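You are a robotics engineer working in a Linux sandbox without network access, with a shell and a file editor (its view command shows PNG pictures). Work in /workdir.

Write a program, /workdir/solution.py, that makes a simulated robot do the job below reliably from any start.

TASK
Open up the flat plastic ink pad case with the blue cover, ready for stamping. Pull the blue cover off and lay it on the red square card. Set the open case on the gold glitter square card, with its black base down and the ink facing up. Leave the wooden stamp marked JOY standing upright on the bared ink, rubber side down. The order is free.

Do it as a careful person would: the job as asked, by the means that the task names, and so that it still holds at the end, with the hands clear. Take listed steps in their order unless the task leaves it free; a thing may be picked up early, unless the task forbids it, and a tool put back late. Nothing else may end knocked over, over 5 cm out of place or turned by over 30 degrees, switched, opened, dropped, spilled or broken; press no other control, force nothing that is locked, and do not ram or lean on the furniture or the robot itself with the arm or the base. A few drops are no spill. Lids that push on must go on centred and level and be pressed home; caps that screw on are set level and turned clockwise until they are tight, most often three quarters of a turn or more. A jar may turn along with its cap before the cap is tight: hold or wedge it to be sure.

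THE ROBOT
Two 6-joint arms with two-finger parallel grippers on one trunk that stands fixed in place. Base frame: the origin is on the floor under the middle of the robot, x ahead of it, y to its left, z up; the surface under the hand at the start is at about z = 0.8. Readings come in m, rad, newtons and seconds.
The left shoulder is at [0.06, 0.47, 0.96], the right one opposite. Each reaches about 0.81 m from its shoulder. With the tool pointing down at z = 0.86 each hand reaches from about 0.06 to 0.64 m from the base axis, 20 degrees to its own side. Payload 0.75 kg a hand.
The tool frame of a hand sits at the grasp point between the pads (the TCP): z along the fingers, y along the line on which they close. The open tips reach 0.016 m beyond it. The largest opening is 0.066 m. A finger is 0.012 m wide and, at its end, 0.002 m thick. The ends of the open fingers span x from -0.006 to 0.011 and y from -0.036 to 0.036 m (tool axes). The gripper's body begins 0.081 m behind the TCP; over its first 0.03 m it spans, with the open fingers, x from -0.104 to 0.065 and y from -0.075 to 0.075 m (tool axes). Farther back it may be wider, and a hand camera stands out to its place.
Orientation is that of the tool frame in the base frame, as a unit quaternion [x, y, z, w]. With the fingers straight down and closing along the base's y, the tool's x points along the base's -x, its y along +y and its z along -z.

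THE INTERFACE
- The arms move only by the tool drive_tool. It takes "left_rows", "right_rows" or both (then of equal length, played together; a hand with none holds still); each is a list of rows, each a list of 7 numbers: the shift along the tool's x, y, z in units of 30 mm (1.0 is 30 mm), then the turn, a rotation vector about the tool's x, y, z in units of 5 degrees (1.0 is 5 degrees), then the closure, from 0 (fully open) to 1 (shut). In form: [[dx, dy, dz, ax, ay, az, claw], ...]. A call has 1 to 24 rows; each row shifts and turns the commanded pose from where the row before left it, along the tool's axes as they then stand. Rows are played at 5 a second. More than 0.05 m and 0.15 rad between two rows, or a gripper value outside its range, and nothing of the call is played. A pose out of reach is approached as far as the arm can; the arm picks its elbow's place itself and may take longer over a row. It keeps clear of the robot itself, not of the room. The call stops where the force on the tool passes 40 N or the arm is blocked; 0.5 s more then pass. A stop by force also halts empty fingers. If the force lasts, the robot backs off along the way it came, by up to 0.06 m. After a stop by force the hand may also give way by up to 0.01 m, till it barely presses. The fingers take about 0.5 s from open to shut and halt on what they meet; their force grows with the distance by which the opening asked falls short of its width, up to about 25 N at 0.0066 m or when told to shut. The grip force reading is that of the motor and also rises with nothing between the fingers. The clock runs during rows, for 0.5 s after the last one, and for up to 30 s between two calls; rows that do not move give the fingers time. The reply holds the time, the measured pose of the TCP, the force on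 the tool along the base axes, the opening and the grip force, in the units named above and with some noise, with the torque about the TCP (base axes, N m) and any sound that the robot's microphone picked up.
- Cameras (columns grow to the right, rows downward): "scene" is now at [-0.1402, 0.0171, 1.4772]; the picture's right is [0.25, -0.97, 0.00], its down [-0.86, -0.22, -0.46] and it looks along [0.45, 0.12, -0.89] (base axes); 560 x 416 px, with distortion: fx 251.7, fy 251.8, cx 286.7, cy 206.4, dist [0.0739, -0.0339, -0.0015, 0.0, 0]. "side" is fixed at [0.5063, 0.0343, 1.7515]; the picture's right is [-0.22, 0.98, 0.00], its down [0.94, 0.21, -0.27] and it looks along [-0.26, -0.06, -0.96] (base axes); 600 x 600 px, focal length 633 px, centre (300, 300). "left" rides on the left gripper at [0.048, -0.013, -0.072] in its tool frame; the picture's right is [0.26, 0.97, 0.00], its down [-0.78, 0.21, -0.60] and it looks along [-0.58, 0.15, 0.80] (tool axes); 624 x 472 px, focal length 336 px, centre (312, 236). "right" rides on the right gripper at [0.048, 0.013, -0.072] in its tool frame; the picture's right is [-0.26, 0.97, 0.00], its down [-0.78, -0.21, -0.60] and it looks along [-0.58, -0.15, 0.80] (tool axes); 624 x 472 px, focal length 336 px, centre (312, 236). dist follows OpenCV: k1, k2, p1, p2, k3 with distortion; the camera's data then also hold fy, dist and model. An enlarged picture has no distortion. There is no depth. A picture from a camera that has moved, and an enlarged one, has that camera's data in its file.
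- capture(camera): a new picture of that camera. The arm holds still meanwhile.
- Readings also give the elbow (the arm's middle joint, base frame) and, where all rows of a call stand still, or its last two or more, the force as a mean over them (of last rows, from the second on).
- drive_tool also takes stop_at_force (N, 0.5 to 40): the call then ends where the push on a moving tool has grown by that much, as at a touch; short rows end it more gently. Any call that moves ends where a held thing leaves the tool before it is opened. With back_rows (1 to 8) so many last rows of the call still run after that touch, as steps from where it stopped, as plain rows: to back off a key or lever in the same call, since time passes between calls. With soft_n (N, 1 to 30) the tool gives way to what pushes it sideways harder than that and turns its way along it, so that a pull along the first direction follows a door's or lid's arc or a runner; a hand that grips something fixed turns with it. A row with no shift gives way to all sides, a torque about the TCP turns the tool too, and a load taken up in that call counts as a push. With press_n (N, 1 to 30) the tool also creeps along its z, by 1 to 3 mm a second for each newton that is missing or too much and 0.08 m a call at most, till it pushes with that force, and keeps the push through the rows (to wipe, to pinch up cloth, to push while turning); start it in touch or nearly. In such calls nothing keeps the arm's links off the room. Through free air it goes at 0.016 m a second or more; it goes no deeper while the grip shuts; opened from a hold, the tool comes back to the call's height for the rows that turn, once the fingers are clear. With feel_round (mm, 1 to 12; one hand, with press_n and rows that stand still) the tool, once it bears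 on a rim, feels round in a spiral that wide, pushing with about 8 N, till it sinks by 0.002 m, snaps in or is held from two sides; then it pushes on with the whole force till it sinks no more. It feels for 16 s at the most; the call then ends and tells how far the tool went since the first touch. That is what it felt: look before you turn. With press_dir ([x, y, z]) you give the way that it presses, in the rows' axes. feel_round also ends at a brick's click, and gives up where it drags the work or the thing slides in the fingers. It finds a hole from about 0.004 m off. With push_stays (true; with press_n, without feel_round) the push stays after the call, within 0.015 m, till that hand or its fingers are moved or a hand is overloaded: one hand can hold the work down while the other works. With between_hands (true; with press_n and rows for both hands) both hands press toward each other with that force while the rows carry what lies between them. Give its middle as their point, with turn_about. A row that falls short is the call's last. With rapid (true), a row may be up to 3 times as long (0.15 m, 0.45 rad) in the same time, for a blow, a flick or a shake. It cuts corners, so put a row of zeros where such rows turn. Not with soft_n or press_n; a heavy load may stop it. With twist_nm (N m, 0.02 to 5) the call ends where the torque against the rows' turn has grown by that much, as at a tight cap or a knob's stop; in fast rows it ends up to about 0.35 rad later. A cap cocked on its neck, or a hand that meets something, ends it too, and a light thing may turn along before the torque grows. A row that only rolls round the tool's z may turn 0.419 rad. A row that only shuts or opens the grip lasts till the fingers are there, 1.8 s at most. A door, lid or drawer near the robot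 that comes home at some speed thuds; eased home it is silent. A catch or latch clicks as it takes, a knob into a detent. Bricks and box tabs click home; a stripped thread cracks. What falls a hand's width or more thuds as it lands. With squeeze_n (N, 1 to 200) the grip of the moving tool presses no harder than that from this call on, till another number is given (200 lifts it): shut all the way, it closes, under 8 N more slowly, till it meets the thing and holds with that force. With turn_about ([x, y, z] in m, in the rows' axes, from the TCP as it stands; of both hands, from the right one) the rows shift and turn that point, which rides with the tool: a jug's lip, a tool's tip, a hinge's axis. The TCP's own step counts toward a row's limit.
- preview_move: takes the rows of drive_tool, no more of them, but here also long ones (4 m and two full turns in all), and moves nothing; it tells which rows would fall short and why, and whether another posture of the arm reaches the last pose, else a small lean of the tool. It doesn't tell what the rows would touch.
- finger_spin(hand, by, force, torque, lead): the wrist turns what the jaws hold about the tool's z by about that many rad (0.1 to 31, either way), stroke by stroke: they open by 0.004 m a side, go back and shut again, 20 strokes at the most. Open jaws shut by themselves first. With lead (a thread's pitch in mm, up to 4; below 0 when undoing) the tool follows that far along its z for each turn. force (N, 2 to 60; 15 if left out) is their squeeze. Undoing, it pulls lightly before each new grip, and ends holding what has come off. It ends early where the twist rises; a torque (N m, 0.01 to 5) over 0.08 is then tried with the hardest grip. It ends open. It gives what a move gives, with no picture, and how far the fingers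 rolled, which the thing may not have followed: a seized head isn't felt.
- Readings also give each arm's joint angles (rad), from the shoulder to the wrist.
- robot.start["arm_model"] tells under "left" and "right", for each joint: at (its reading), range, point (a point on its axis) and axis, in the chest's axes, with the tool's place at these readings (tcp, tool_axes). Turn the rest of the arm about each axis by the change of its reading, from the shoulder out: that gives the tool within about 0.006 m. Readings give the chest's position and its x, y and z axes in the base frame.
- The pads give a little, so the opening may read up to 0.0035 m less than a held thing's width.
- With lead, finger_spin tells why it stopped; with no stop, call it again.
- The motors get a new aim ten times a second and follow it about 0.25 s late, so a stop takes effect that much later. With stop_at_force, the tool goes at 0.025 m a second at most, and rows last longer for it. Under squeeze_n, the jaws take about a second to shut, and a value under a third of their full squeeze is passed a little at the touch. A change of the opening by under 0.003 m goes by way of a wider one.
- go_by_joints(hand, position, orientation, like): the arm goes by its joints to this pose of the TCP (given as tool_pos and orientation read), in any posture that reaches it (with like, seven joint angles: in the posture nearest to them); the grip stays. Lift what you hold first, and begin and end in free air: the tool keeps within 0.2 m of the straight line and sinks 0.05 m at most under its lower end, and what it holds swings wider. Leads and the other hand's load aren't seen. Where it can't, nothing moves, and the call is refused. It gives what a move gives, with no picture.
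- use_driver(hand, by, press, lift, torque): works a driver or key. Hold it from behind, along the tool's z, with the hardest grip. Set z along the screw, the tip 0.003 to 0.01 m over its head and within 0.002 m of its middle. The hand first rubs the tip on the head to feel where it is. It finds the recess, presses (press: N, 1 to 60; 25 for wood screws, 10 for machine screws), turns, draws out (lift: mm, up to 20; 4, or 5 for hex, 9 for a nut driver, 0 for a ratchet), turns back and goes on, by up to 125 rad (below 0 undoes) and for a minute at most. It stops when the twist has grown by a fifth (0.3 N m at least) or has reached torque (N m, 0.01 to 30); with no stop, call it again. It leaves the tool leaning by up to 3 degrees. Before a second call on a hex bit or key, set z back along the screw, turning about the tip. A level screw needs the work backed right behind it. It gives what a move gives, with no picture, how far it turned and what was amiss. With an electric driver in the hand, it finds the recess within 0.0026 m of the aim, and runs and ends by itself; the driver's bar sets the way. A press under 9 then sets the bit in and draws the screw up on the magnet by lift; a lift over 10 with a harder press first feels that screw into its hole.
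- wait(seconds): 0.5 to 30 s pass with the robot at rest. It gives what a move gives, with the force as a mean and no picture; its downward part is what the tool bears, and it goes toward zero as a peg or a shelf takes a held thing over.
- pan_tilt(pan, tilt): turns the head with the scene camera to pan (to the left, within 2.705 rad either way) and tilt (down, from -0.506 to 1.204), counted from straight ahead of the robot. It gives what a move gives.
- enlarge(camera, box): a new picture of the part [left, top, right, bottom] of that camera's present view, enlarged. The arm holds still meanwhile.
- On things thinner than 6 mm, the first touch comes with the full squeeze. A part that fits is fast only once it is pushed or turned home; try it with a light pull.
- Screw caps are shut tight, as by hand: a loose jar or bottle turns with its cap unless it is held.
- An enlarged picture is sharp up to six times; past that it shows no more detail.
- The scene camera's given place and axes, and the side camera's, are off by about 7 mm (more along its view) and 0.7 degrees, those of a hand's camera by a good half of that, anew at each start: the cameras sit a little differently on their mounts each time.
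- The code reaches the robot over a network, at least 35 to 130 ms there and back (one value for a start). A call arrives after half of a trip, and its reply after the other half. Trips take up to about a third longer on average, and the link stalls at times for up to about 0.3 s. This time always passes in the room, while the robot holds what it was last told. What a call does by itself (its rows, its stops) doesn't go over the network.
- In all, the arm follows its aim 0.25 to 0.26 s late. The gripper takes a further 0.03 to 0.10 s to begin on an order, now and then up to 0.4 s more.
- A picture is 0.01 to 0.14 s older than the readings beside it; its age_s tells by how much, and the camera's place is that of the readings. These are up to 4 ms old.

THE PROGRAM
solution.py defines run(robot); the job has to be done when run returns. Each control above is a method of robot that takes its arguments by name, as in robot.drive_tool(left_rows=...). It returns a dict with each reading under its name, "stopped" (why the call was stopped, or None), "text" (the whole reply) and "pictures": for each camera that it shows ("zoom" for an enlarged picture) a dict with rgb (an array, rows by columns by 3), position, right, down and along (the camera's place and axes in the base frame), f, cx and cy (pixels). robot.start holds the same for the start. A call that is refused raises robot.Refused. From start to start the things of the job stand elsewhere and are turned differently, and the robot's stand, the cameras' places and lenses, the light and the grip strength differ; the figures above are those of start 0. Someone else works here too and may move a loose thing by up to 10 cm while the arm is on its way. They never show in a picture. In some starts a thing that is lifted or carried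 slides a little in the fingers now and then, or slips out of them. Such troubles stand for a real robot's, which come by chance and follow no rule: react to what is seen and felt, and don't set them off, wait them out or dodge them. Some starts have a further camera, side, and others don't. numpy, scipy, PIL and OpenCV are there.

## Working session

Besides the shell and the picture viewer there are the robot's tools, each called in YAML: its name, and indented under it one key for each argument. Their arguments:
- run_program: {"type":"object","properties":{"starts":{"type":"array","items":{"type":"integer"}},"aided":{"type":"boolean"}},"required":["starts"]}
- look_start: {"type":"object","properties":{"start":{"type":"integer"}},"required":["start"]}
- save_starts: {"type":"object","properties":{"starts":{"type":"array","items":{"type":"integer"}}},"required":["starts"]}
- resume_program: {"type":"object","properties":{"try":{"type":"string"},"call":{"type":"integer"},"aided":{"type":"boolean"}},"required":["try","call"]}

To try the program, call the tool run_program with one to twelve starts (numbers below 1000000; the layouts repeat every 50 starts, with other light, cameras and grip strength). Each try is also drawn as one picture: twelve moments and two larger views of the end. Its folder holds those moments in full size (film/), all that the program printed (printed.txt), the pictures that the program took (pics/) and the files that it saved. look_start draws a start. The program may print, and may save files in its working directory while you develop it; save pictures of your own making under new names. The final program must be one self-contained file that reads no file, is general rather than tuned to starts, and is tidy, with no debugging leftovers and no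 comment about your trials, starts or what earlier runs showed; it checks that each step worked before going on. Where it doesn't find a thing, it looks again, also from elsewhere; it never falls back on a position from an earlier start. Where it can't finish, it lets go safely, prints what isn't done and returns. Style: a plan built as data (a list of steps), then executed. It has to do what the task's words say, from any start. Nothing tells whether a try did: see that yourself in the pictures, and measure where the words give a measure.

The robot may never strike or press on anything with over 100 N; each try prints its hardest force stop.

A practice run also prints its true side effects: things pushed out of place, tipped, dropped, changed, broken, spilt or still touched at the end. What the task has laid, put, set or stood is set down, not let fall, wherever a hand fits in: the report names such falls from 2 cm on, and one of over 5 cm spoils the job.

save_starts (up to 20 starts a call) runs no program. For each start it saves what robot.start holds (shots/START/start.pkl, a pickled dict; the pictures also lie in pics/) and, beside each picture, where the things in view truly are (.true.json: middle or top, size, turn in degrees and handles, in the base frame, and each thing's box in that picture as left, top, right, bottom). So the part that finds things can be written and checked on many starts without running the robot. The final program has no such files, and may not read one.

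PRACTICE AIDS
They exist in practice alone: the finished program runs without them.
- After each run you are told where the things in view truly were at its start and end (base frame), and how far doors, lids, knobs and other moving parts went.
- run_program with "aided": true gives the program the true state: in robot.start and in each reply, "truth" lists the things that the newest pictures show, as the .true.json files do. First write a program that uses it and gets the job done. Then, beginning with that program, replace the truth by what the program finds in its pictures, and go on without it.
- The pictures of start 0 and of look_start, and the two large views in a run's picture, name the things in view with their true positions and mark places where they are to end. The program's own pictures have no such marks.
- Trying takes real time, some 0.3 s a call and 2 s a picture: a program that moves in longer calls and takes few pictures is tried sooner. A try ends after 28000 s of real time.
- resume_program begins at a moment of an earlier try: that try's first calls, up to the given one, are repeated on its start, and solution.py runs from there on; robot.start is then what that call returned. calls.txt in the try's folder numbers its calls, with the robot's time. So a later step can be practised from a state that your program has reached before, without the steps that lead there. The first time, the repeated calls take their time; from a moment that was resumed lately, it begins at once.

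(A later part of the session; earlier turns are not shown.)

```bash
cd /workdir; ls -la . dev runs; cat dev/p1_base.py; cat dev/p2_vision.py
```

```text
.:
total 40
drwxr-xr-x  7 agent agent 4096 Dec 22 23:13 .
drwxr-xr-x 22 root  root  4096 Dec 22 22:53 ..
drwxr-xr-x  3 agent agent 4096 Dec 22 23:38 dev
-rw-r--r--  1 agent agent  652 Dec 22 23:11 mont.py
drwxr-xr-x  2 agent agent 4096 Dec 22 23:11 pics
drwxr-xr-x 18 agent agent 4096 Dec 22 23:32 runs
drwxr-xr-x 22 agent agent 4096 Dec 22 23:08 shots
-rw-r--r--  1 agent agent 1681 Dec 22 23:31 solution.py
drwxr-xr-x  3 agent agent 4096 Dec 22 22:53 start0
-rw-r--r--  1 agent agent  704 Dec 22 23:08 tab.py

dev:
total 52744
drwxr-xr-x 3 agent agent     4096 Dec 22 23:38 .
drwxr-xr-x 7 agent agent     4096 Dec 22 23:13 ..
drwxr-xr-x 2 agent agent     4096 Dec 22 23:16 __pycache__
-rw-r--r-- 1 agent agent     1161 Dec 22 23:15 an1.py
-rw-r--r-- 1 agent agent 53934335 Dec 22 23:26 fing.pkl
-rw-r--r-- 1 agent agent     1116 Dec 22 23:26 fing.py
-rw-r--r-- 1 agent agent     2926 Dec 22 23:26 fing2.py
-rw-r--r-- 1 agent agent     2761 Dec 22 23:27 fingM.pkl
-rw-r--r-- 1 agent agent     1715 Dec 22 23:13 kin.py
-rw-r--r-- 1 agent agent     3941 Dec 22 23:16 mot.py
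-rw-r--r-- 1 agent agent     2860 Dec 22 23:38 p1_base.py
-rw-r--r-- 1 agent agent    12532 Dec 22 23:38 p2_vision.py
-rw-r--r-- 1 agent agent        3 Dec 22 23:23 param.txt
-rw-r--r-- 1 agent agent     1752 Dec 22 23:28 rect.py
-rw-r--r-- 1 agent agent     1712 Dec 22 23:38 t_vis.py
-rw-r--r-- 1 agent agent     1466 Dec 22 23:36 v1.py

runs:
total 72
drwxr-xr-x 18 agent agent 4096 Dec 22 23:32 .
drwxr-xr-x  7 agent agent 4096 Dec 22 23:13 ..
drwxr-xr-x  4 agent agent 4096 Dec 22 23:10 002_start1
drwxr-xr-x  4 agent agent 4096 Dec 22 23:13 003_start1
drwxr-xr-x  4 agent agent 4096 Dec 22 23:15 004_start1
drwxr-xr-x  4 agent agent 4096 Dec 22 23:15 004_start2
drwxr-xr-x  4 agent agent 4096 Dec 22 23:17 005_start1
drwxr-xr-x  4 agent agent 4096 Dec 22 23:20 006_start1
drwxr-xr-x  4 agent agent 4096 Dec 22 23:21 007_start1
drwxr-xr-x  4 agent agent 4096 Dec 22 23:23 008_start1
drwxr-xr-x  4 agent agent 4096 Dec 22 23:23 009_start1
drwxr-xr-x  4 agent agent 4096 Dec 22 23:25 010_start12
drwxr-xr-x  4 agent agent 4096 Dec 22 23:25 010_start3
drwxr-xr-x  4 agent agent 4096 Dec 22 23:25 010_start6
drwxr-xr-x  4 agent agent 4096 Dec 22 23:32 011_start1
drwxr-xr-x  4 agent agent 4096 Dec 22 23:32 011_start11
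drwxr-xr-x  4 agent agent 4096 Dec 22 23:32 011_start16
drwxr-xr-x  4 agent agent 4096 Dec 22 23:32 011_start7
"""Open the ink pad: cover onto the red card, open case onto the gold card, JOY stamp onto the ink.

The cover is a friction fit, so one hand holds the case down while the other pulls the cover off.
The head camera tells roughly where things are. Each hand then measures them with its own camera,
against its own fingertips, because the arms' readings are some millimetres and degrees off.
Lengths are in metres and angles in radians, in the base frame.
"""
from dataclasses import dataclass, replace

import cv2
import numpy as np
from scipy.ndimage import map_coordinates
from scipy.spatial.transform import Rotation

TABLE = 0.8
UP = np.array([0.0, 0.0, 1.0])
DEG = np.pi / 180
MM = 0.001


@dataclass(frozen=True)
class Thing:
    """A loose thing. Its mark is the coloured part or the label by which the cameras know it."""
    name: str
    look: str             # "blue", "red", "gold" or "label"
    size: tuple           # length, width, height
    mark: tuple           # length, width, lower and upper height, corner radius


CASE = Thing("closed case", "blue", (0.075, 0.052, 0.018), (0.075, 0.052, 0.007, 0.018, 0.003))
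COVER = Thing("blue cover", "blue", (0.075, 0.052, 0.011), (0.075, 0.052, 0.0, 0.011, 0.003))
PAD = Thing("open case", "blue", (0.075, 0.052, 0.0135), (0.066, 0.043, 0.007, 0.0135, 0.002))
STAMP = Thing("JOY stamp", "label", (0.050, 0.030, 0.026), (0.0455, 0.0256, 0.026, 0.026, 0.0018))
RED = Thing("red card", "red", (0.08, 0.08, 0.0), (0.08, 0.08, 0.0, 0.0, 0.0))
GOLD = Thing("gold card", "gold", (0.08, 0.08, 0.0), (0.08, 0.08, 0.0, 0.0, 0.0))


class Trouble(Exception):
    """A step did not go as it should."""


# ---------------------------------------------------------------- geometry

def rotation(vector):
    return Rotation.from_rotvec(vector).as_matrix()


def rotation_vector(matrix):
    return Rotation.from_matrix(matrix).as_rotvec()


def about_up(angle):
    return rotation(UP * angle)


def wrap(angle, period=2 * np.pi):
    return (angle + period / 2) % period - period / 2


@dataclass(frozen=True)
class Pose:
    """A place and axes. Things have theirs in the middle of their underside, x along their length."""
    p: np.ndarray
    R: np.ndarray

    def __matmul__(self, other):
        return Pose(self.p + self.R @ other.p, self.R @ other.R)

    def inverse(self):
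        return Pose(-self.R.T @ self.p, self.R.T)

    def carry(self, points):
        return self.p + points @ self.R.T

    def shifted(self, by):
        return Pose(self.p + by, self.R)

    @property
    def yaw(self):
        return np.arctan2(self.R[1, 0], self.R[0, 0])

    @property
    def tilt(self):
        return np.arccos(np.clip(self.R[2, 2], -1, 1))


def level(xy, yaw, z=TABLE):
    return Pose(np.array([xy[0], xy[1], z]), about_up(yaw))


def apart(a, b):
    return np.linalg.norm(a.p[:2] - b.p[:2])


# ---------------------------------------------------------------- vision

# Strokes of the stamp's label in mm from its middle, and their width.
LETTERS = [[(-6.3, 6.6), (-6.3, -4.6), (-7.3, -6.2), (-9.6, -6.2), (-10.6, -4.6), (-10.6, -1.5)],
           [(-2.1, -4.8), (-2.1, 4.8), (-1, 6.3), (1.2, 6.3), (2.3, 4.8), (2.3, -4.8), (1.2, -6.3),
            (-1, -6.3), (-2.1, -4.8)],
           [(6.1, 6.5), (8.3, -0.3), (8.3, -6.5)], [(10.3, 6.5), (8.3, -0.3)]]
LETTER_WIDTH, BORDER_WIDTH = 2.8, 0.8

# Outline of the fingers in the left hand's camera: four corners each, in tool axes, with y counted
# from the jaw's face. The right hand's camera is its mirror image.
FINGERS = np.array([[[14.5, -16.5, -16.6], [8.8, 0.5, 16.9], [-1.2, 0.8, 15.8], [-15.3, -3.1, -20.1]],
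                    [[14.6, 15.8, -15.1], [8.6, 0.4, 16.4], [-1.8, 0.5, 16.5], [-16.1, 4.7, -20.8]]]) * MM


@dataclass(frozen=True)
class View:
    """A picture without distortion and the pose of its camera (axes: right, down, along)."""
    rgb: np.ndarray
    camera: Pose
    f: float
    centre: np.ndarray

    @staticmethod
    def of(picture):
        axes = np.array([picture["right"], picture["down"], picture["along"]]).T
        camera = Pose(np.array(picture["position"], float), Rotation.from_matrix(axes).as_matrix())
        return View(np.asarray(picture["rgb"], np.float32), camera, picture["f"],
                    np.array([picture["cx"], picture["cy"]]) - 0.5)

    def pixels(self, points):
        ray = (points - self.camera.p) @ self.camera.R
        return self.centre + self.f * ray[..., :2] / np.maximum(ray[..., 2:], 1e-3)

    def from_above(self, middle, half, z, step):
        """The plane at height z as a map (rows along y, columns along x), where it is seen, its grid."""
        xs, ys = (m + np.arange(-h, h, step) for m, h in zip(middle, half))
        grid = np.dstack(np.meshgrid(xs, ys) + (np.full((len(ys), len(xs)), z),))
        uv = self.pixels(grid).astype(np.float32)
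        shrink = self.f * step / abs(self.camera.p[2] - z)
        rgb = blur(self.rgb, 0.4 * shrink) if shrink > 1.5 else self.rgb
        seen = ((uv > 0) & (uv < np.array(rgb.shape[1::-1]) - 1)).all(axis=2)
        return cv2.remap(rgb, uv, None, cv2.INTER_LINEAR, borderMode=cv2.BORDER_REPLICATE), seen, grid


def blur(image, sigma):
    return cv2.GaussianBlur(image, (0, 0), sigma)


def reshaped(mask, operation, size):
    disc = cv2.getStructuringElement(cv2.MORPH_ELLIPSE, (size, size))
    return cv2.morphologyEx(mask.astype(np.uint8), operation, disc) > 0


def evidence(rgb, seen, look):
    """For a map in 1 mm steps: 1 where the colour shows, -1 where it doesn't, 0 where it may be covered."""
    r, g, b = np.moveaxis(blur(rgb, 0.8), 2, 0)
    blue = reshaped((b - r > 0.22 * (b + r + 20)) & (b - g > 0.1 * (b + g + 20)), cv2.MORPH_CLOSE, 9)
    if look == "blue":
        return np.where(blue, 1.0, -1.0) * seen
    grey = rgb.mean(axis=2)
    wood = seen & (r > 1.15 * b) & (grey > 45)
    if wood.sum() < 100:
        return np.zeros(seen.shape)
    if look == "red":
        shows = r - g > 0.3 * (r + g + 20)
    else:
        yellow = blur((g - b) / (g + b + 20), 1.2)
        sparkle = np.abs(blur(grey, 0.6) - blur(grey, 2.0)) / (blur(grey, 2.0) + 10)
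        sparkle = cv2.medianBlur(np.uint8(np.minimum(blur(sparkle, 1.0) * 1000, 255)), 7) / 1000
        shows = (yellow - np.median(yellow[wood]) + 3 * sparkle > 0.2) & (sparkle > 0.012) & (yellow > 0.1)
        shows = reshaped(shows & (r - g < 0.3 * (r + g + 20)), cv2.MORPH_OPEN, 5)
    covered = blue | (grey < 0.4 * np.median(grey[wood])) | (b > 235)
    return np.where(shows, 1.0, np.where(covered, 0.0, -1.0)) * seen


def rectangle_kernels(length, width, yaw):
    """Weights of a turned rectangle and of a band around it, in 2 mm steps."""
    reach = int(np.hypot(length, width) / 0.004) + 6
    x, y = np.meshgrid(*[np.arange(-reach, reach + 1) * 0.002] * 2)
    out = np.maximum(np.abs(x * np.cos(yaw) + y * np.sin(yaw)) - length / 2,
                     np.abs(y * np.cos(yaw) - x * np.sin(yaw)) - width / 2)
    inside = np.clip(0.5 - out / 0.002, 0, 1)
    band = np.clip(4.5 - out / 0.002, 0, 1) - inside
    return np.float32(inside / inside.sum()), np.float32(band / band.sum())


def match_colour(view, thing, middle, half, floor):
    length, width, low, high, _ = thing.mark
    rgb, seen, grid = view.from_above(middle, np.add(half, 0.05), floor + (low + high) / 2, MM)
    votes = blur(np.float32(evidence(rgb, seen, thing.look)), 0.8)[::2, ::2]
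    grid = grid[::2, ::2]
    allowed = (np.abs(grid[..., :2] - middle) <= half).all(axis=2)
    best = (0.0, None)
    for yaw in np.arange(0, 90 if length == width else 180, 3) * DEG:
        inside, band = rectangle_kernels(length, width, yaw)
        score = cv2.filter2D(votes, -1, (inside - band) / 2, borderType=cv2.BORDER_CONSTANT)
        shown = cv2.filter2D(np.maximum(votes, 0), -1, inside, borderType=cv2.BORDER_CONSTANT)
        score *= allowed & (shown > 0.12)
        at = np.unravel_index(score.argmax(), score.shape)
        if score[at] > best[0]:
            best = (score[at], level(grid[at], yaw, floor))
    return best


def label_template():
    """The stamp's top in 1 mm steps: light wood, dark letters and border."""
    image = np.full((290, 490), 255, np.uint8)
    length, width = STAMP.mark[0] / MM / 2, STAMP.mark[1] / MM / 2
    border = [(-length, -width), (length, -width), (length, width), (-length, width), (-length, -width)]
    for line, thickness in [(stroke, LETTER_WIDTH) for stroke in LETTERS] + [(border, BORDER_WIDTH)]:
        cv2.polylines(image, [np.int32(np.array(line) * 10 + (245, 145))], False, 0, int(thickness * 10))
    return blur(np.float32(cv2.resize(image, (49, 29), interpolation=cv2.INTER_AREA)), 0.9)


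def match_label(view, thing, middle, half, floor):
    rgb, seen, grid = view.from_above(middle, np.add(half, 0.03), floor + thing.mark[3], MM)
    grey = blur(rgb.mean(axis=2), 0.7)
    smooth = blur(rgb, 8)
    likely = seen & (smooth[..., 0] > 1.15 * smooth[..., 2]) & (np.abs(grid[..., :2] - middle) <= half).all(axis=2)
    letters = (blur(grey, 14) - blur(grey, 5)) / (blur(grey, 14) + 10) * likely
    peaks = np.argwhere((letters == cv2.dilate(letters, np.ones((15, 15)))) & (letters > 0.03))
    template, best = label_template(), (0.0, None)
    for row, column in sorted(peaks, key=lambda at: -letters[tuple(at)])[:25]:
        for yaw in np.arange(0, 360, 4) * DEG:
            axes = about_up(yaw)[:2, :2]
            onto_map = np.c_[axes, np.array([column, row]) - axes @ (33, 23)]
            patch = cv2.warpAffine(grey, onto_map, (67, 47), flags=cv2.INTER_LINEAR | cv2.WARP_INVERSE_MAP)
            _, score, _, corner = cv2.minMaxLoc(cv2.matchTemplate(patch, template, cv2.TM_CCOEFF_NORMED))
            if score > best[0]:
                best = (score, level(grid[row, column, :2] + axes @ np.subtract(corner, 9) * MM, yaw, floor))
    return best


def search(view, thing, middle, half, floor=TABLE):
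    """The rough pose of a thing that rests at height floor within half of middle, or None."""
    match = match_label if thing.look == "label" else match_colour
    score, pose = match(view, thing, np.asarray(middle[:2]), np.broadcast_to(half, 2), floor)
    return pose if score > 0.55 else None


def mark_points(thing):
    """Points on a thing's mark whose hull is its outline from any side."""
    length, width, low, high, radius = thing.mark
    bevel = min(0.0015, (high - low) / 4)
    rings = [(low, 0.0), (high - bevel, 0.0), (high - 0.3 * bevel, 0.3 * bevel), (high, bevel)]
    return np.array([[sx * (length / 2 - radius + (radius - inset) * np.cos(angle)),
                      sy * (width / 2 - radius + (radius - inset) * np.sin(angle)), z]
                     for sx in (-1, 1) for sy in (-1, 1) for z, inset in rings
                     for angle in np.linspace(0, np.pi / 2, 4)])


def sample_outline(corners, pixels):
    """Points along a chain of corners, some four pixels apart, and their normals in the picture."""
    points, normals = [], []
    for a, b, way in zip(corners, corners[1:], np.diff(pixels, axis=0)):
        count = int(np.linalg.norm(way) / 4)
        if count >= 4:
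            points.append(a + np.outer((np.arange(1, count - 1) + 0.5) / count, b - a))
            normals.append(np.tile([way[1], -way[0]] / np.linalg.norm(way), (count - 2, 1)))
    if not points:
        return np.zeros((0, 3)), np.zeros((0, 2))
    return np.vstack(points), np.vstack(normals)


def find_edges(image, pixels, normals, reach, line):
    """Along each normal: how far off the strongest fall (or dark line) lies, and how strong it is."""
    offsets = np.arange(-reach - 3, reach + 3.01, 0.5)
    at = pixels[:, None] + offsets[:, None] * normals[:, None]
    profile = map_coordinates(image, [at[..., 1], at[..., 0]], order=1, cval=np.nan)
    if line:
        response = np.minimum(profile[:, :-8], profile[:, 8:]) - profile[:, 4:-4]
    else:
        response = profile[:, 2:-6] - profile[:, 6:-2]
    response, offsets = np.nan_to_num(response), offsets[4:-4]
    strength = response.max(axis=1)
    close = np.abs(offsets - offsets[response.argmax(axis=1), None]) <= 2
    weight = np.maximum(response - 0.5 * strength[:, None], 0) * close + 1e-9
    return (weight * offsets).sum(axis=1) / weight.sum(axis=1), strength


def fit_outline(view, image, outline, pose, slack, reaches, line=False):
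    """Shift and turn a pose till its outline lies on the image's edges; slack bounds the six changes.

    outline(pose) gives points in the pose's axes and their normals. Returns the pose and the share
    of the outline that the picture confirms.
    """
    def moved(change):
        return Pose(pose.p + change[:3], rotation(change[3:]) @ pose.R)

    change, share = np.zeros(6), 0.0
    for reach in reaches:
        points, normals = outline(moved(change))
        if len(points) < 12:
            return pose, 0.0
        pixels = view.pixels(moved(change).carry(points))
        offset, strength = find_edges(image, pixels, normals, reach, line)
        clear = strength > max(5.0, 0.15 * np.percentile(strength, 80))
        slopes = np.array([((view.pixels(moved(change + nudge).carry(points)) - pixels) * normals).sum(axis=1)
                           for nudge in np.eye(6) * 1e-5]).T / 1e-5
        step, prior = np.zeros(6), 1 / np.square(slack)
        for scale in np.geomspace(reach, max(0.5, reach / 6), 6):
            weight = clear / (1 + ((offset - slopes @ step) / scale) ** 2) ** 2 / (2 + reach) * 2
            step = np.linalg.solve(slopes.T @ (slopes * weight[:, None]) + np.diag(prior),
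                                   slopes.T @ (weight * offset) - prior * change)
        change = change + step
        share = np.mean(clear & (np.abs(offset - slopes @ step) < 1.0))
    return moved(change), share


def refine(view, thing, pose, slack=(0.02, 0.02, 0.02, 0.07, 0.07, 0.2)):
    """The exact pose of a thing, from the outline of its mark, and the share of it that was seen."""
    r, g, b = np.moveaxis(blur(view.rgb, 0.7), 2, 0)
    image = {"blue": b - r, "red": r - g, "gold": blur(g - b, 1.5), "label": (r + g) / 2}[thing.look]
    model = mark_points(thing)

    def outline(guess):
        pixels = view.pixels(guess.carry(model))
        hull = cv2.convexHull(np.float32(pixels), returnPoints=False)[:, 0]
        hull = np.append(hull, hull[0])
        return sample_outline(model[hull], pixels[hull])

    scale = view.f * MM / np.linalg.norm(view.camera.p - pose.p)
    wide = max(4.0, scale * (3 if thing.look == "label" else 7))
    return fit_outline(view, image, outline, pose, np.array(slack), (wide, wide, wide / 2, 3, 2, 2),
                       line=thing.look == "label")


def locate_fingers(view, tool, opening, mirrored):
    """Where the tool is as its camera sees it, given where it is read, and the share of outline seen."""
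    fingers = FINGERS + np.array([[[0, -0.5, 0]], [[0, 0.5, 0]]]) * opening
    fingers = [fingers[0, ::-1], fingers[1]]
    if mirrored:
        fingers = [finger[::-1] * (1, -1, 1) for finger in fingers]

    def outline(guess):
        parts = [sample_outline(finger[::-1], view.pixels(guess.carry(finger[::-1]))) for finger in fingers]
        return tuple(np.vstack(part) for part in zip(*parts))

    image = -blur(np.minimum(view.rgb.mean(axis=2), 130), 0.7)
    return fit_outline(view, image, outline, tool, np.array([0.005] * 3 + [0.004] * 3), (30, 24, 12, 6, 3, 2))
```

```bash
cd /workdir; cat dev/kin.py; cat dev/mot.py; cat solution.py; cat dev/t_vis.py; cat tab.py; cat mont.py
```

```text
import numpy as np, pickle
from scipy.spatial.transform import Rotation as Rot
IDX=[0,1,3,4,5,6]
def rotv(v): return Rot.from_rotvec(v).as_matrix()
def logm(R): return Rot.from_matrix(R).as_rotvec()
def orth(M):
    u,_,vt=np.linalg.svd(M); return u@vt
def axrot(a,t):
    K=np.array([[0,-a[2],a[1]],[a[2],0,-a[0]],[-a[1],a[0],0]])
    return np.eye(3)+np.sin(t)*K+(1-np.cos(t))*K@K
class Kin:
    def __init__(s,start,h):
        m=start['arm_model'][h]
        C=np.array(start['chest axes']).T; c=np.array(start['chest position'])
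        s.q0=np.array(m['at'])[IDX]; s.rng=np.array(m['range'])[IDX]
        s.pt=np.array(m['point'])[IDX]@C.T+c
        ax=np.array(m['axis'])[IDX]@C.T; s.ax=ax/np.linalg.norm(ax,axis=1)[:,None]
        s.p0=C@np.array(m['tcp'])+c; s.R0=orth(C@np.array(m['tool_axes']).T)
    def fk(s,q,jac=False):
        R=np.eye(3); t=np.zeros(3); A=[];P=[]
        for i in range(6):
            A.append(R@s.ax[i]); P.append(R@s.pt[i]+t)
            Ri=axrot(s.ax[i],q[i]-s.q0[i]); t=t+R@(s.pt[i]-Ri@s.pt[i]); R=R@Ri
        p=R@s.p0+t; R=R@s.R0
        if not jac: return p,R
        A=np.array(A);P=np.array(P)
        return p,R,np.vstack([np.cross(A,p-P).T,A.T])
    def ik(s,p,R,q,n=40):
        q=np.array(q,float)
        for _ in range(n):
            p1,R1,J=s.fk(q,True)
            e=np.r_[p-p1,logm(R@R1.T)]
            if np.abs(e).max()<1e-6: break
            dq=np.linalg.solve(J.T@J+1e-6*np.eye(6),J.T@e)
            q=np.clip(q+dq*min(1,0.3/np.abs(dq).max()),s.rng[:,0],s.rng[:,1])
        return q,np.abs(e).max()
def pose(r,h): return np.array(r[h+'_tool_pos']), Rot.from_quat(r[h+'_orientation']).as_matrix()
def joints(r,h): return np.array(r[h+'_joint angles'])[IDX]
from kin import *
np.set_printoptions(precision=1,suppress=True,linewidth=200)
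DOWN=np.diag([-1.,1,-1])
def Rz(a): return rotv([0,0,a])
def grasp_R(heading,lean):
    """tool +x (camera side) points along heading; the tool leans back, away from heading"""
    return Rz(heading+np.pi)@DOWN@rotv([0,lean,0])
class Arm(Kin):
    def __init__(s,start,h):
        super().__init__(start,h); s.h=h
        s.cmd=pose(start,h); s.claw=0.0
        s.hi=np.array([3,13,6,2,3,2])*1e-3; s.lo=np.array([-3,-23,-7,-2,-3,-2])*1e-3
        s.read(start); s.qc=s.q.copy()
    def read(s,r):
        s.p,s.R=pose(r,s.h); s.q=s.ik(s.p,s.R,joints(r,s.h))[0]
        s.opening=r[s.h+'_opening']; s.force=np.array(r[s.h+'_contact_force'])
    def rows(s,p1,R1,n):
        rv=logm(s.R.T@R1); q=s.q; off=s.qc-s.q; out=[]; s.way=np.zeros(6); s.travel=np.zeros(6)
        mid=(s.hi+s.lo)/2; half=(s.hi-s.lo)/2
        off=np.clip(off,mid-0.6*half,mid+0.6*half); last=s.q.copy()
        for i in range(1,n+1):
            qn,e=s.ik(s.p+(p1-s.p)*i/n,s.R@rotv(rv*i/n),q)
            if e>1e-3: print('IK fail',s.h,e)
            d=qn-last; mv=np.abs(d)>0.0012
            s.travel=np.where(mv,np.where(np.sign(d)==s.way,s.travel,0)+np.abs(d),s.travel)
            s.way=np.where(mv,np.sign(d),s.way); last=np.where(mv,qn,last)
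            off=np.where(mv,np.where(d>0,s.hi,s.lo),off); q=qn
            out+=s.step(q+off)
        s.q_before=s.q.copy()
        return out
    def step(s,qc):
        p,R=s.fk(qc); p0,R0=s.cmd; s.cmd=(p,R); s.qc=qc
        return [list(R0.T@(p-p0)/0.03)+list(np.degrees(logm(R0.T@R))/5)+[s.claw]]
    def learn(s):
        e=s.qc-s.q; moved=(s.q-s.q_before)*s.way
        for j in range(6):
            if s.way[j]==0: continue
            edge=s.hi if s.way[j]>0 else s.lo; other=s.lo if s.way[j]>0 else s.hi
            d=e[j]-edge[j]
            if s.travel[j]>0.0012:
                edge[j]+=0.6*d
                if j not in (1,2): other[j]+=0.6*d
class Bot:
    def __init__(s,robot):
        s.robot=robot; s.r=robot.start; s.arm={h:Arm(s.r,h) for h in ('left','right')}
    def take(s,r):
        s.r=r
        for a in s.arm.values(): a.read(r)
        if r['stopped']: print('STOPPED',r['stopped'])
        return r
    def move(s,step=0.03,learn=True,kw={},**T):
        n=1
        for h,(p,R) in T.items():
            a=s.arm[h]; n=max(n,int(np.ceil(np.linalg.norm(p-a.p)/step)),int(np.ceil(np.linalg.norm(logm(a.R.T@R))/0.1)))
        rows={h:s.arm[h].rows(*T[h],n) for h in T}
        for i in range(0,n,24):
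            s.take(s.robot.drive_tool(**{h+'_rows':rows[h][i:i+24] for h in T},**kw))
        if learn:
            for h in T: s.arm[h].learn()
    def settle(s,tol=0.001,n=4,step=0.03,**T):
        for i in range(n):
            s.move(step=step,**T)
            E={h:(s.arm[h].p-T[h][0]) for h in T}
            print('   settle',i,{h:e*1000 for h,e in E.items()})
            T={h:T[h] for h in T if np.linalg.norm(E[h])>tol}
            if not T: break
    def grip(s,h,claw,**kw):
        s.arm[h].claw=claw
        s.take(s.robot.drive_tool(**{h+'_rows':[[0]*6+[claw]]},**kw)); return s.arm[h].opening
    def truth(s,name):
        return [t for t in s.r['truth'] if t['name']==name][0]
    def show(s,tag):
        o=tag
        for h,a in s.arm.items(): o+=' | %s %s op %.1f F %s'%(h[0],a.p*1000,a.opening*1000,a.force)
        for t in s.r.get('truth',[]):
            if t['name'].startswith('blue ink'): o+=' | %s %s y%d t%d'%(t['name'][9:],np.round(np.array(t['centre'])*1000).astype(int).tolist(),t['yaw'],t['tilt'])
        print(o)
    def zoom(s,P,half=30,cam='scene'):
        c=s.robot.start['pictures'][cam]; d=np.array(P)-c['position']
        u=c['cx']+c['f']*(d@c['right'])/(d@c['along']); v=c['cy']+c['f']*(d@c['down'])/(d@c['along'])
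        x=s.robot.enlarge(camera=cam,box=[int(u-half*1.33),int(v-half),int(u+half*1.33),int(v+half)]); s.r=dict(s.r,truth=x.get('truth',[])); return x
import sys; sys.path.insert(0,'/workdir/dev')
from mot import *
def run(robot):
    b=Bot(robot); L,R=b.arm['left'],b.arm['right']
    b.move(left=(np.array([0.40,0.30,1.02]),grasp_R(np.radians(-90),np.radians(30))),right=(np.array([0.40,-0.30,1.02]),grasp_R(np.radians(90),np.radians(30))))
    r=robot.pan_tilt(pan=0,tilt=0.9); print(list(r['pictures']))
    c=robot.capture(camera='scene')['pictures']['scene']; log=[('full',c)]
    def box(P,hx,hy):
        Q=np.array([[P[0]+i*hx,P[1]+j*hy,0.8] for i in(-1,1) for j in (-1,1)])-c['position']
        u=c['cx']+c['f']*(Q@c['right'])/(Q@c['along']); v=c['cy']+c['f']*(Q@c['down'])/(Q@c['along'])
        return [int(u.min()),int(v.min()),int(u.max()),int(v.max())]
    T={}
    for y in (-0.27,0.03,0.33):
        x=robot.enlarge(camera='scene',box=box((0.39,y),0.2,0.2)); log.append(('tile',x['pictures']['zoom'])); print(x['text'],x['pictures']['zoom']['rgb'].shape)
        for t in x['truth']: T[t['name']]=t
    for h in ('left','right'): log.append((h,robot.capture(camera=h)['pictures'][h]))
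    if abs(robot.start['left_tool_pos'][0]-0.3469)<1e-3:
        P=np.array([0.30,0.03,1.0]); d=P+[0,0,0.08]-c['position']; d/=np.linalg.norm(d)
        x=np.array([0,-1.,0]); x-=d*(x@d); x/=np.linalg.norm(x); y=d; z=np.cross(x,y)
        if z[2]>0: y=-y; z=-z
        b.move(left=(P,np.array([x,y,z]).T))
        Q=L.p-L.R[:,2]*0.08-c['position']; u=c['cx']+c['f']*(Q@c['right'])/(Q@c['along']); v=c['cy']+c['f']*(Q@c['down'])/(Q@c['along'])
        x=robot.enlarge(camera='scene',box=[int(u-70),int(v-52),int(u+70),int(v+52)]); log.append(('hand',(x['pictures']['zoom'],L.p,L.R)))
    pickle.dump((T,log),open('log.pkl','wb'))
import pickle,json,glob,sys,time
exec(open('p1_base.py').read()+open('p2_vision.py').read())
np.set_printoptions(precision=1,suppress=True,linewidth=200)
def tool(r,h): return Pose(np.array(r[h+'_tool_pos']),Rotation.from_quat(r[h+'_orientation']).as_matrix())
NAMES={'blue ink pad':CASE,'red square card':RED,'gold glitter card':GOLD,'joy stamp':STAMP}
if __name__=='__main__':
  out=[]
  for n in range(20):
    s=pickle.load(open(f'../shots/{n}/start.pkl','rb'))
    for h in ('left','right'):
        v=View.of(s['pictures'][h]); t=tool(s,h)
        p,sh=locate_fingers(v,t,s[h+'_opening'],h=='right'); d=t.inverse()@p
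        out.append(np.r_[d.p*1000,rotation_vector(d.R)/DEG,sh*100])
  out=np.array(out); print(out.mean(0),out.std(0),out.min(0))
  for n in (3,6,12):
    T,st,log=pickle.load(open(f'../runs/010_start{n}/log.pkl','rb'))
    for tag,h,pic,r in log:
        if r is None: continue
        v=View.of(pic); t=tool(r,h)
        if tag=='fing':
            p,sh=locate_fingers(v,t,r[h+'_opening'],h=='right'); d=t.inverse()@p; print(n,h,'fingers',d.p*1000,rotation_vector(d.R)/DEG,'%.2f'%sh); continue
        k={'case':'blue ink pad','red':'red square card','gold':'gold glitter card','stamp':'joy stamp'}[tag]; th=NAMES[k]
        c=np.array(T[k]['centre']); t0=time.time()
        sc,p=(match_label if th is STAMP else match_colour)(v,th,c[:2],np.array([0.1,0.1]),TABLE)
        if p is None: print(n,h,tag,'none'); continue
        q,sh=refine(v,th,p); c[2]=0.8
        print(n,h,tag,'sc %.2f'%sc,(p.p-c)[:2]*1000,'%.0f'%(wrap(p.yaw-T[k]['yaw']*DEG,np.pi/2)/DEG),'fine %.2f'%sh,(q.p-c)*1000,'tilt',q.R[:2,2]/DEG,'yaw %.1f'%(wrap(q.yaw-T[k]['yaw']*DEG,np.pi/2)/DEG),'%.1fs'%(time.time()-t0))
import pickle,json,glob,sys
for n in map(int,sys.argv[1:]):
    s=pickle.load(open(f'shots/{n}/start.pkl','rb'))
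    th={}
    for f in glob.glob(f'shots/{n}/pics/*.true.json'):
        for t in json.load(open(f))['things']: th[t['name']]=t
    print(n,list(s['pictures']), s['left_tool_pos'], s['right_tool_pos'], s['head pan, tilt'], s['chest position'])
    for k in ['blue ink pad','blue ink pad lid','red square card','gold glitter card','joy stamp']:
        t=th.get(k)
        print('   ',k,t and (t['centre'],t['size'],t['yaw'],t['tilt'],t['foot_top_z']))
    print('    others:',[k for k in th if k not in ['blue ink pad','blue ink pad lid','red square card','gold glitter card','joy stamp']])
import sys
from PIL import Image, ImageDraw
def mont(files,out,cols=3,w=624,h=472):
    rows=(len(files)+cols-1)//cols
    W=Image.new('RGB',(w*cols,h*rows))
    for i,f in enumerate(files):
        im=Image.open(f).convert('RGB'); s=min(w/im.width,h/im.height)
        if abs(s-1)>1e-3: im=im.resize((int(im.width*s),int(im.height*s)),Image.LANCZOS)
        ImageDraw.Draw(im).text((4,4),'/'.join(f.split('/')[-3:]).replace('pics/',''),fill=(255,255,0))
        W.paste(im,(w*(i%cols),h*(i//cols)))
    W.save(out)
if __name__=='__main__':
    a=sys.argv[1:]
    cols=int(a[0]); w=int(a[1])
    mont(a[2:],'/workdir/pics/m.png',cols,w,int(w*472/624))
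```

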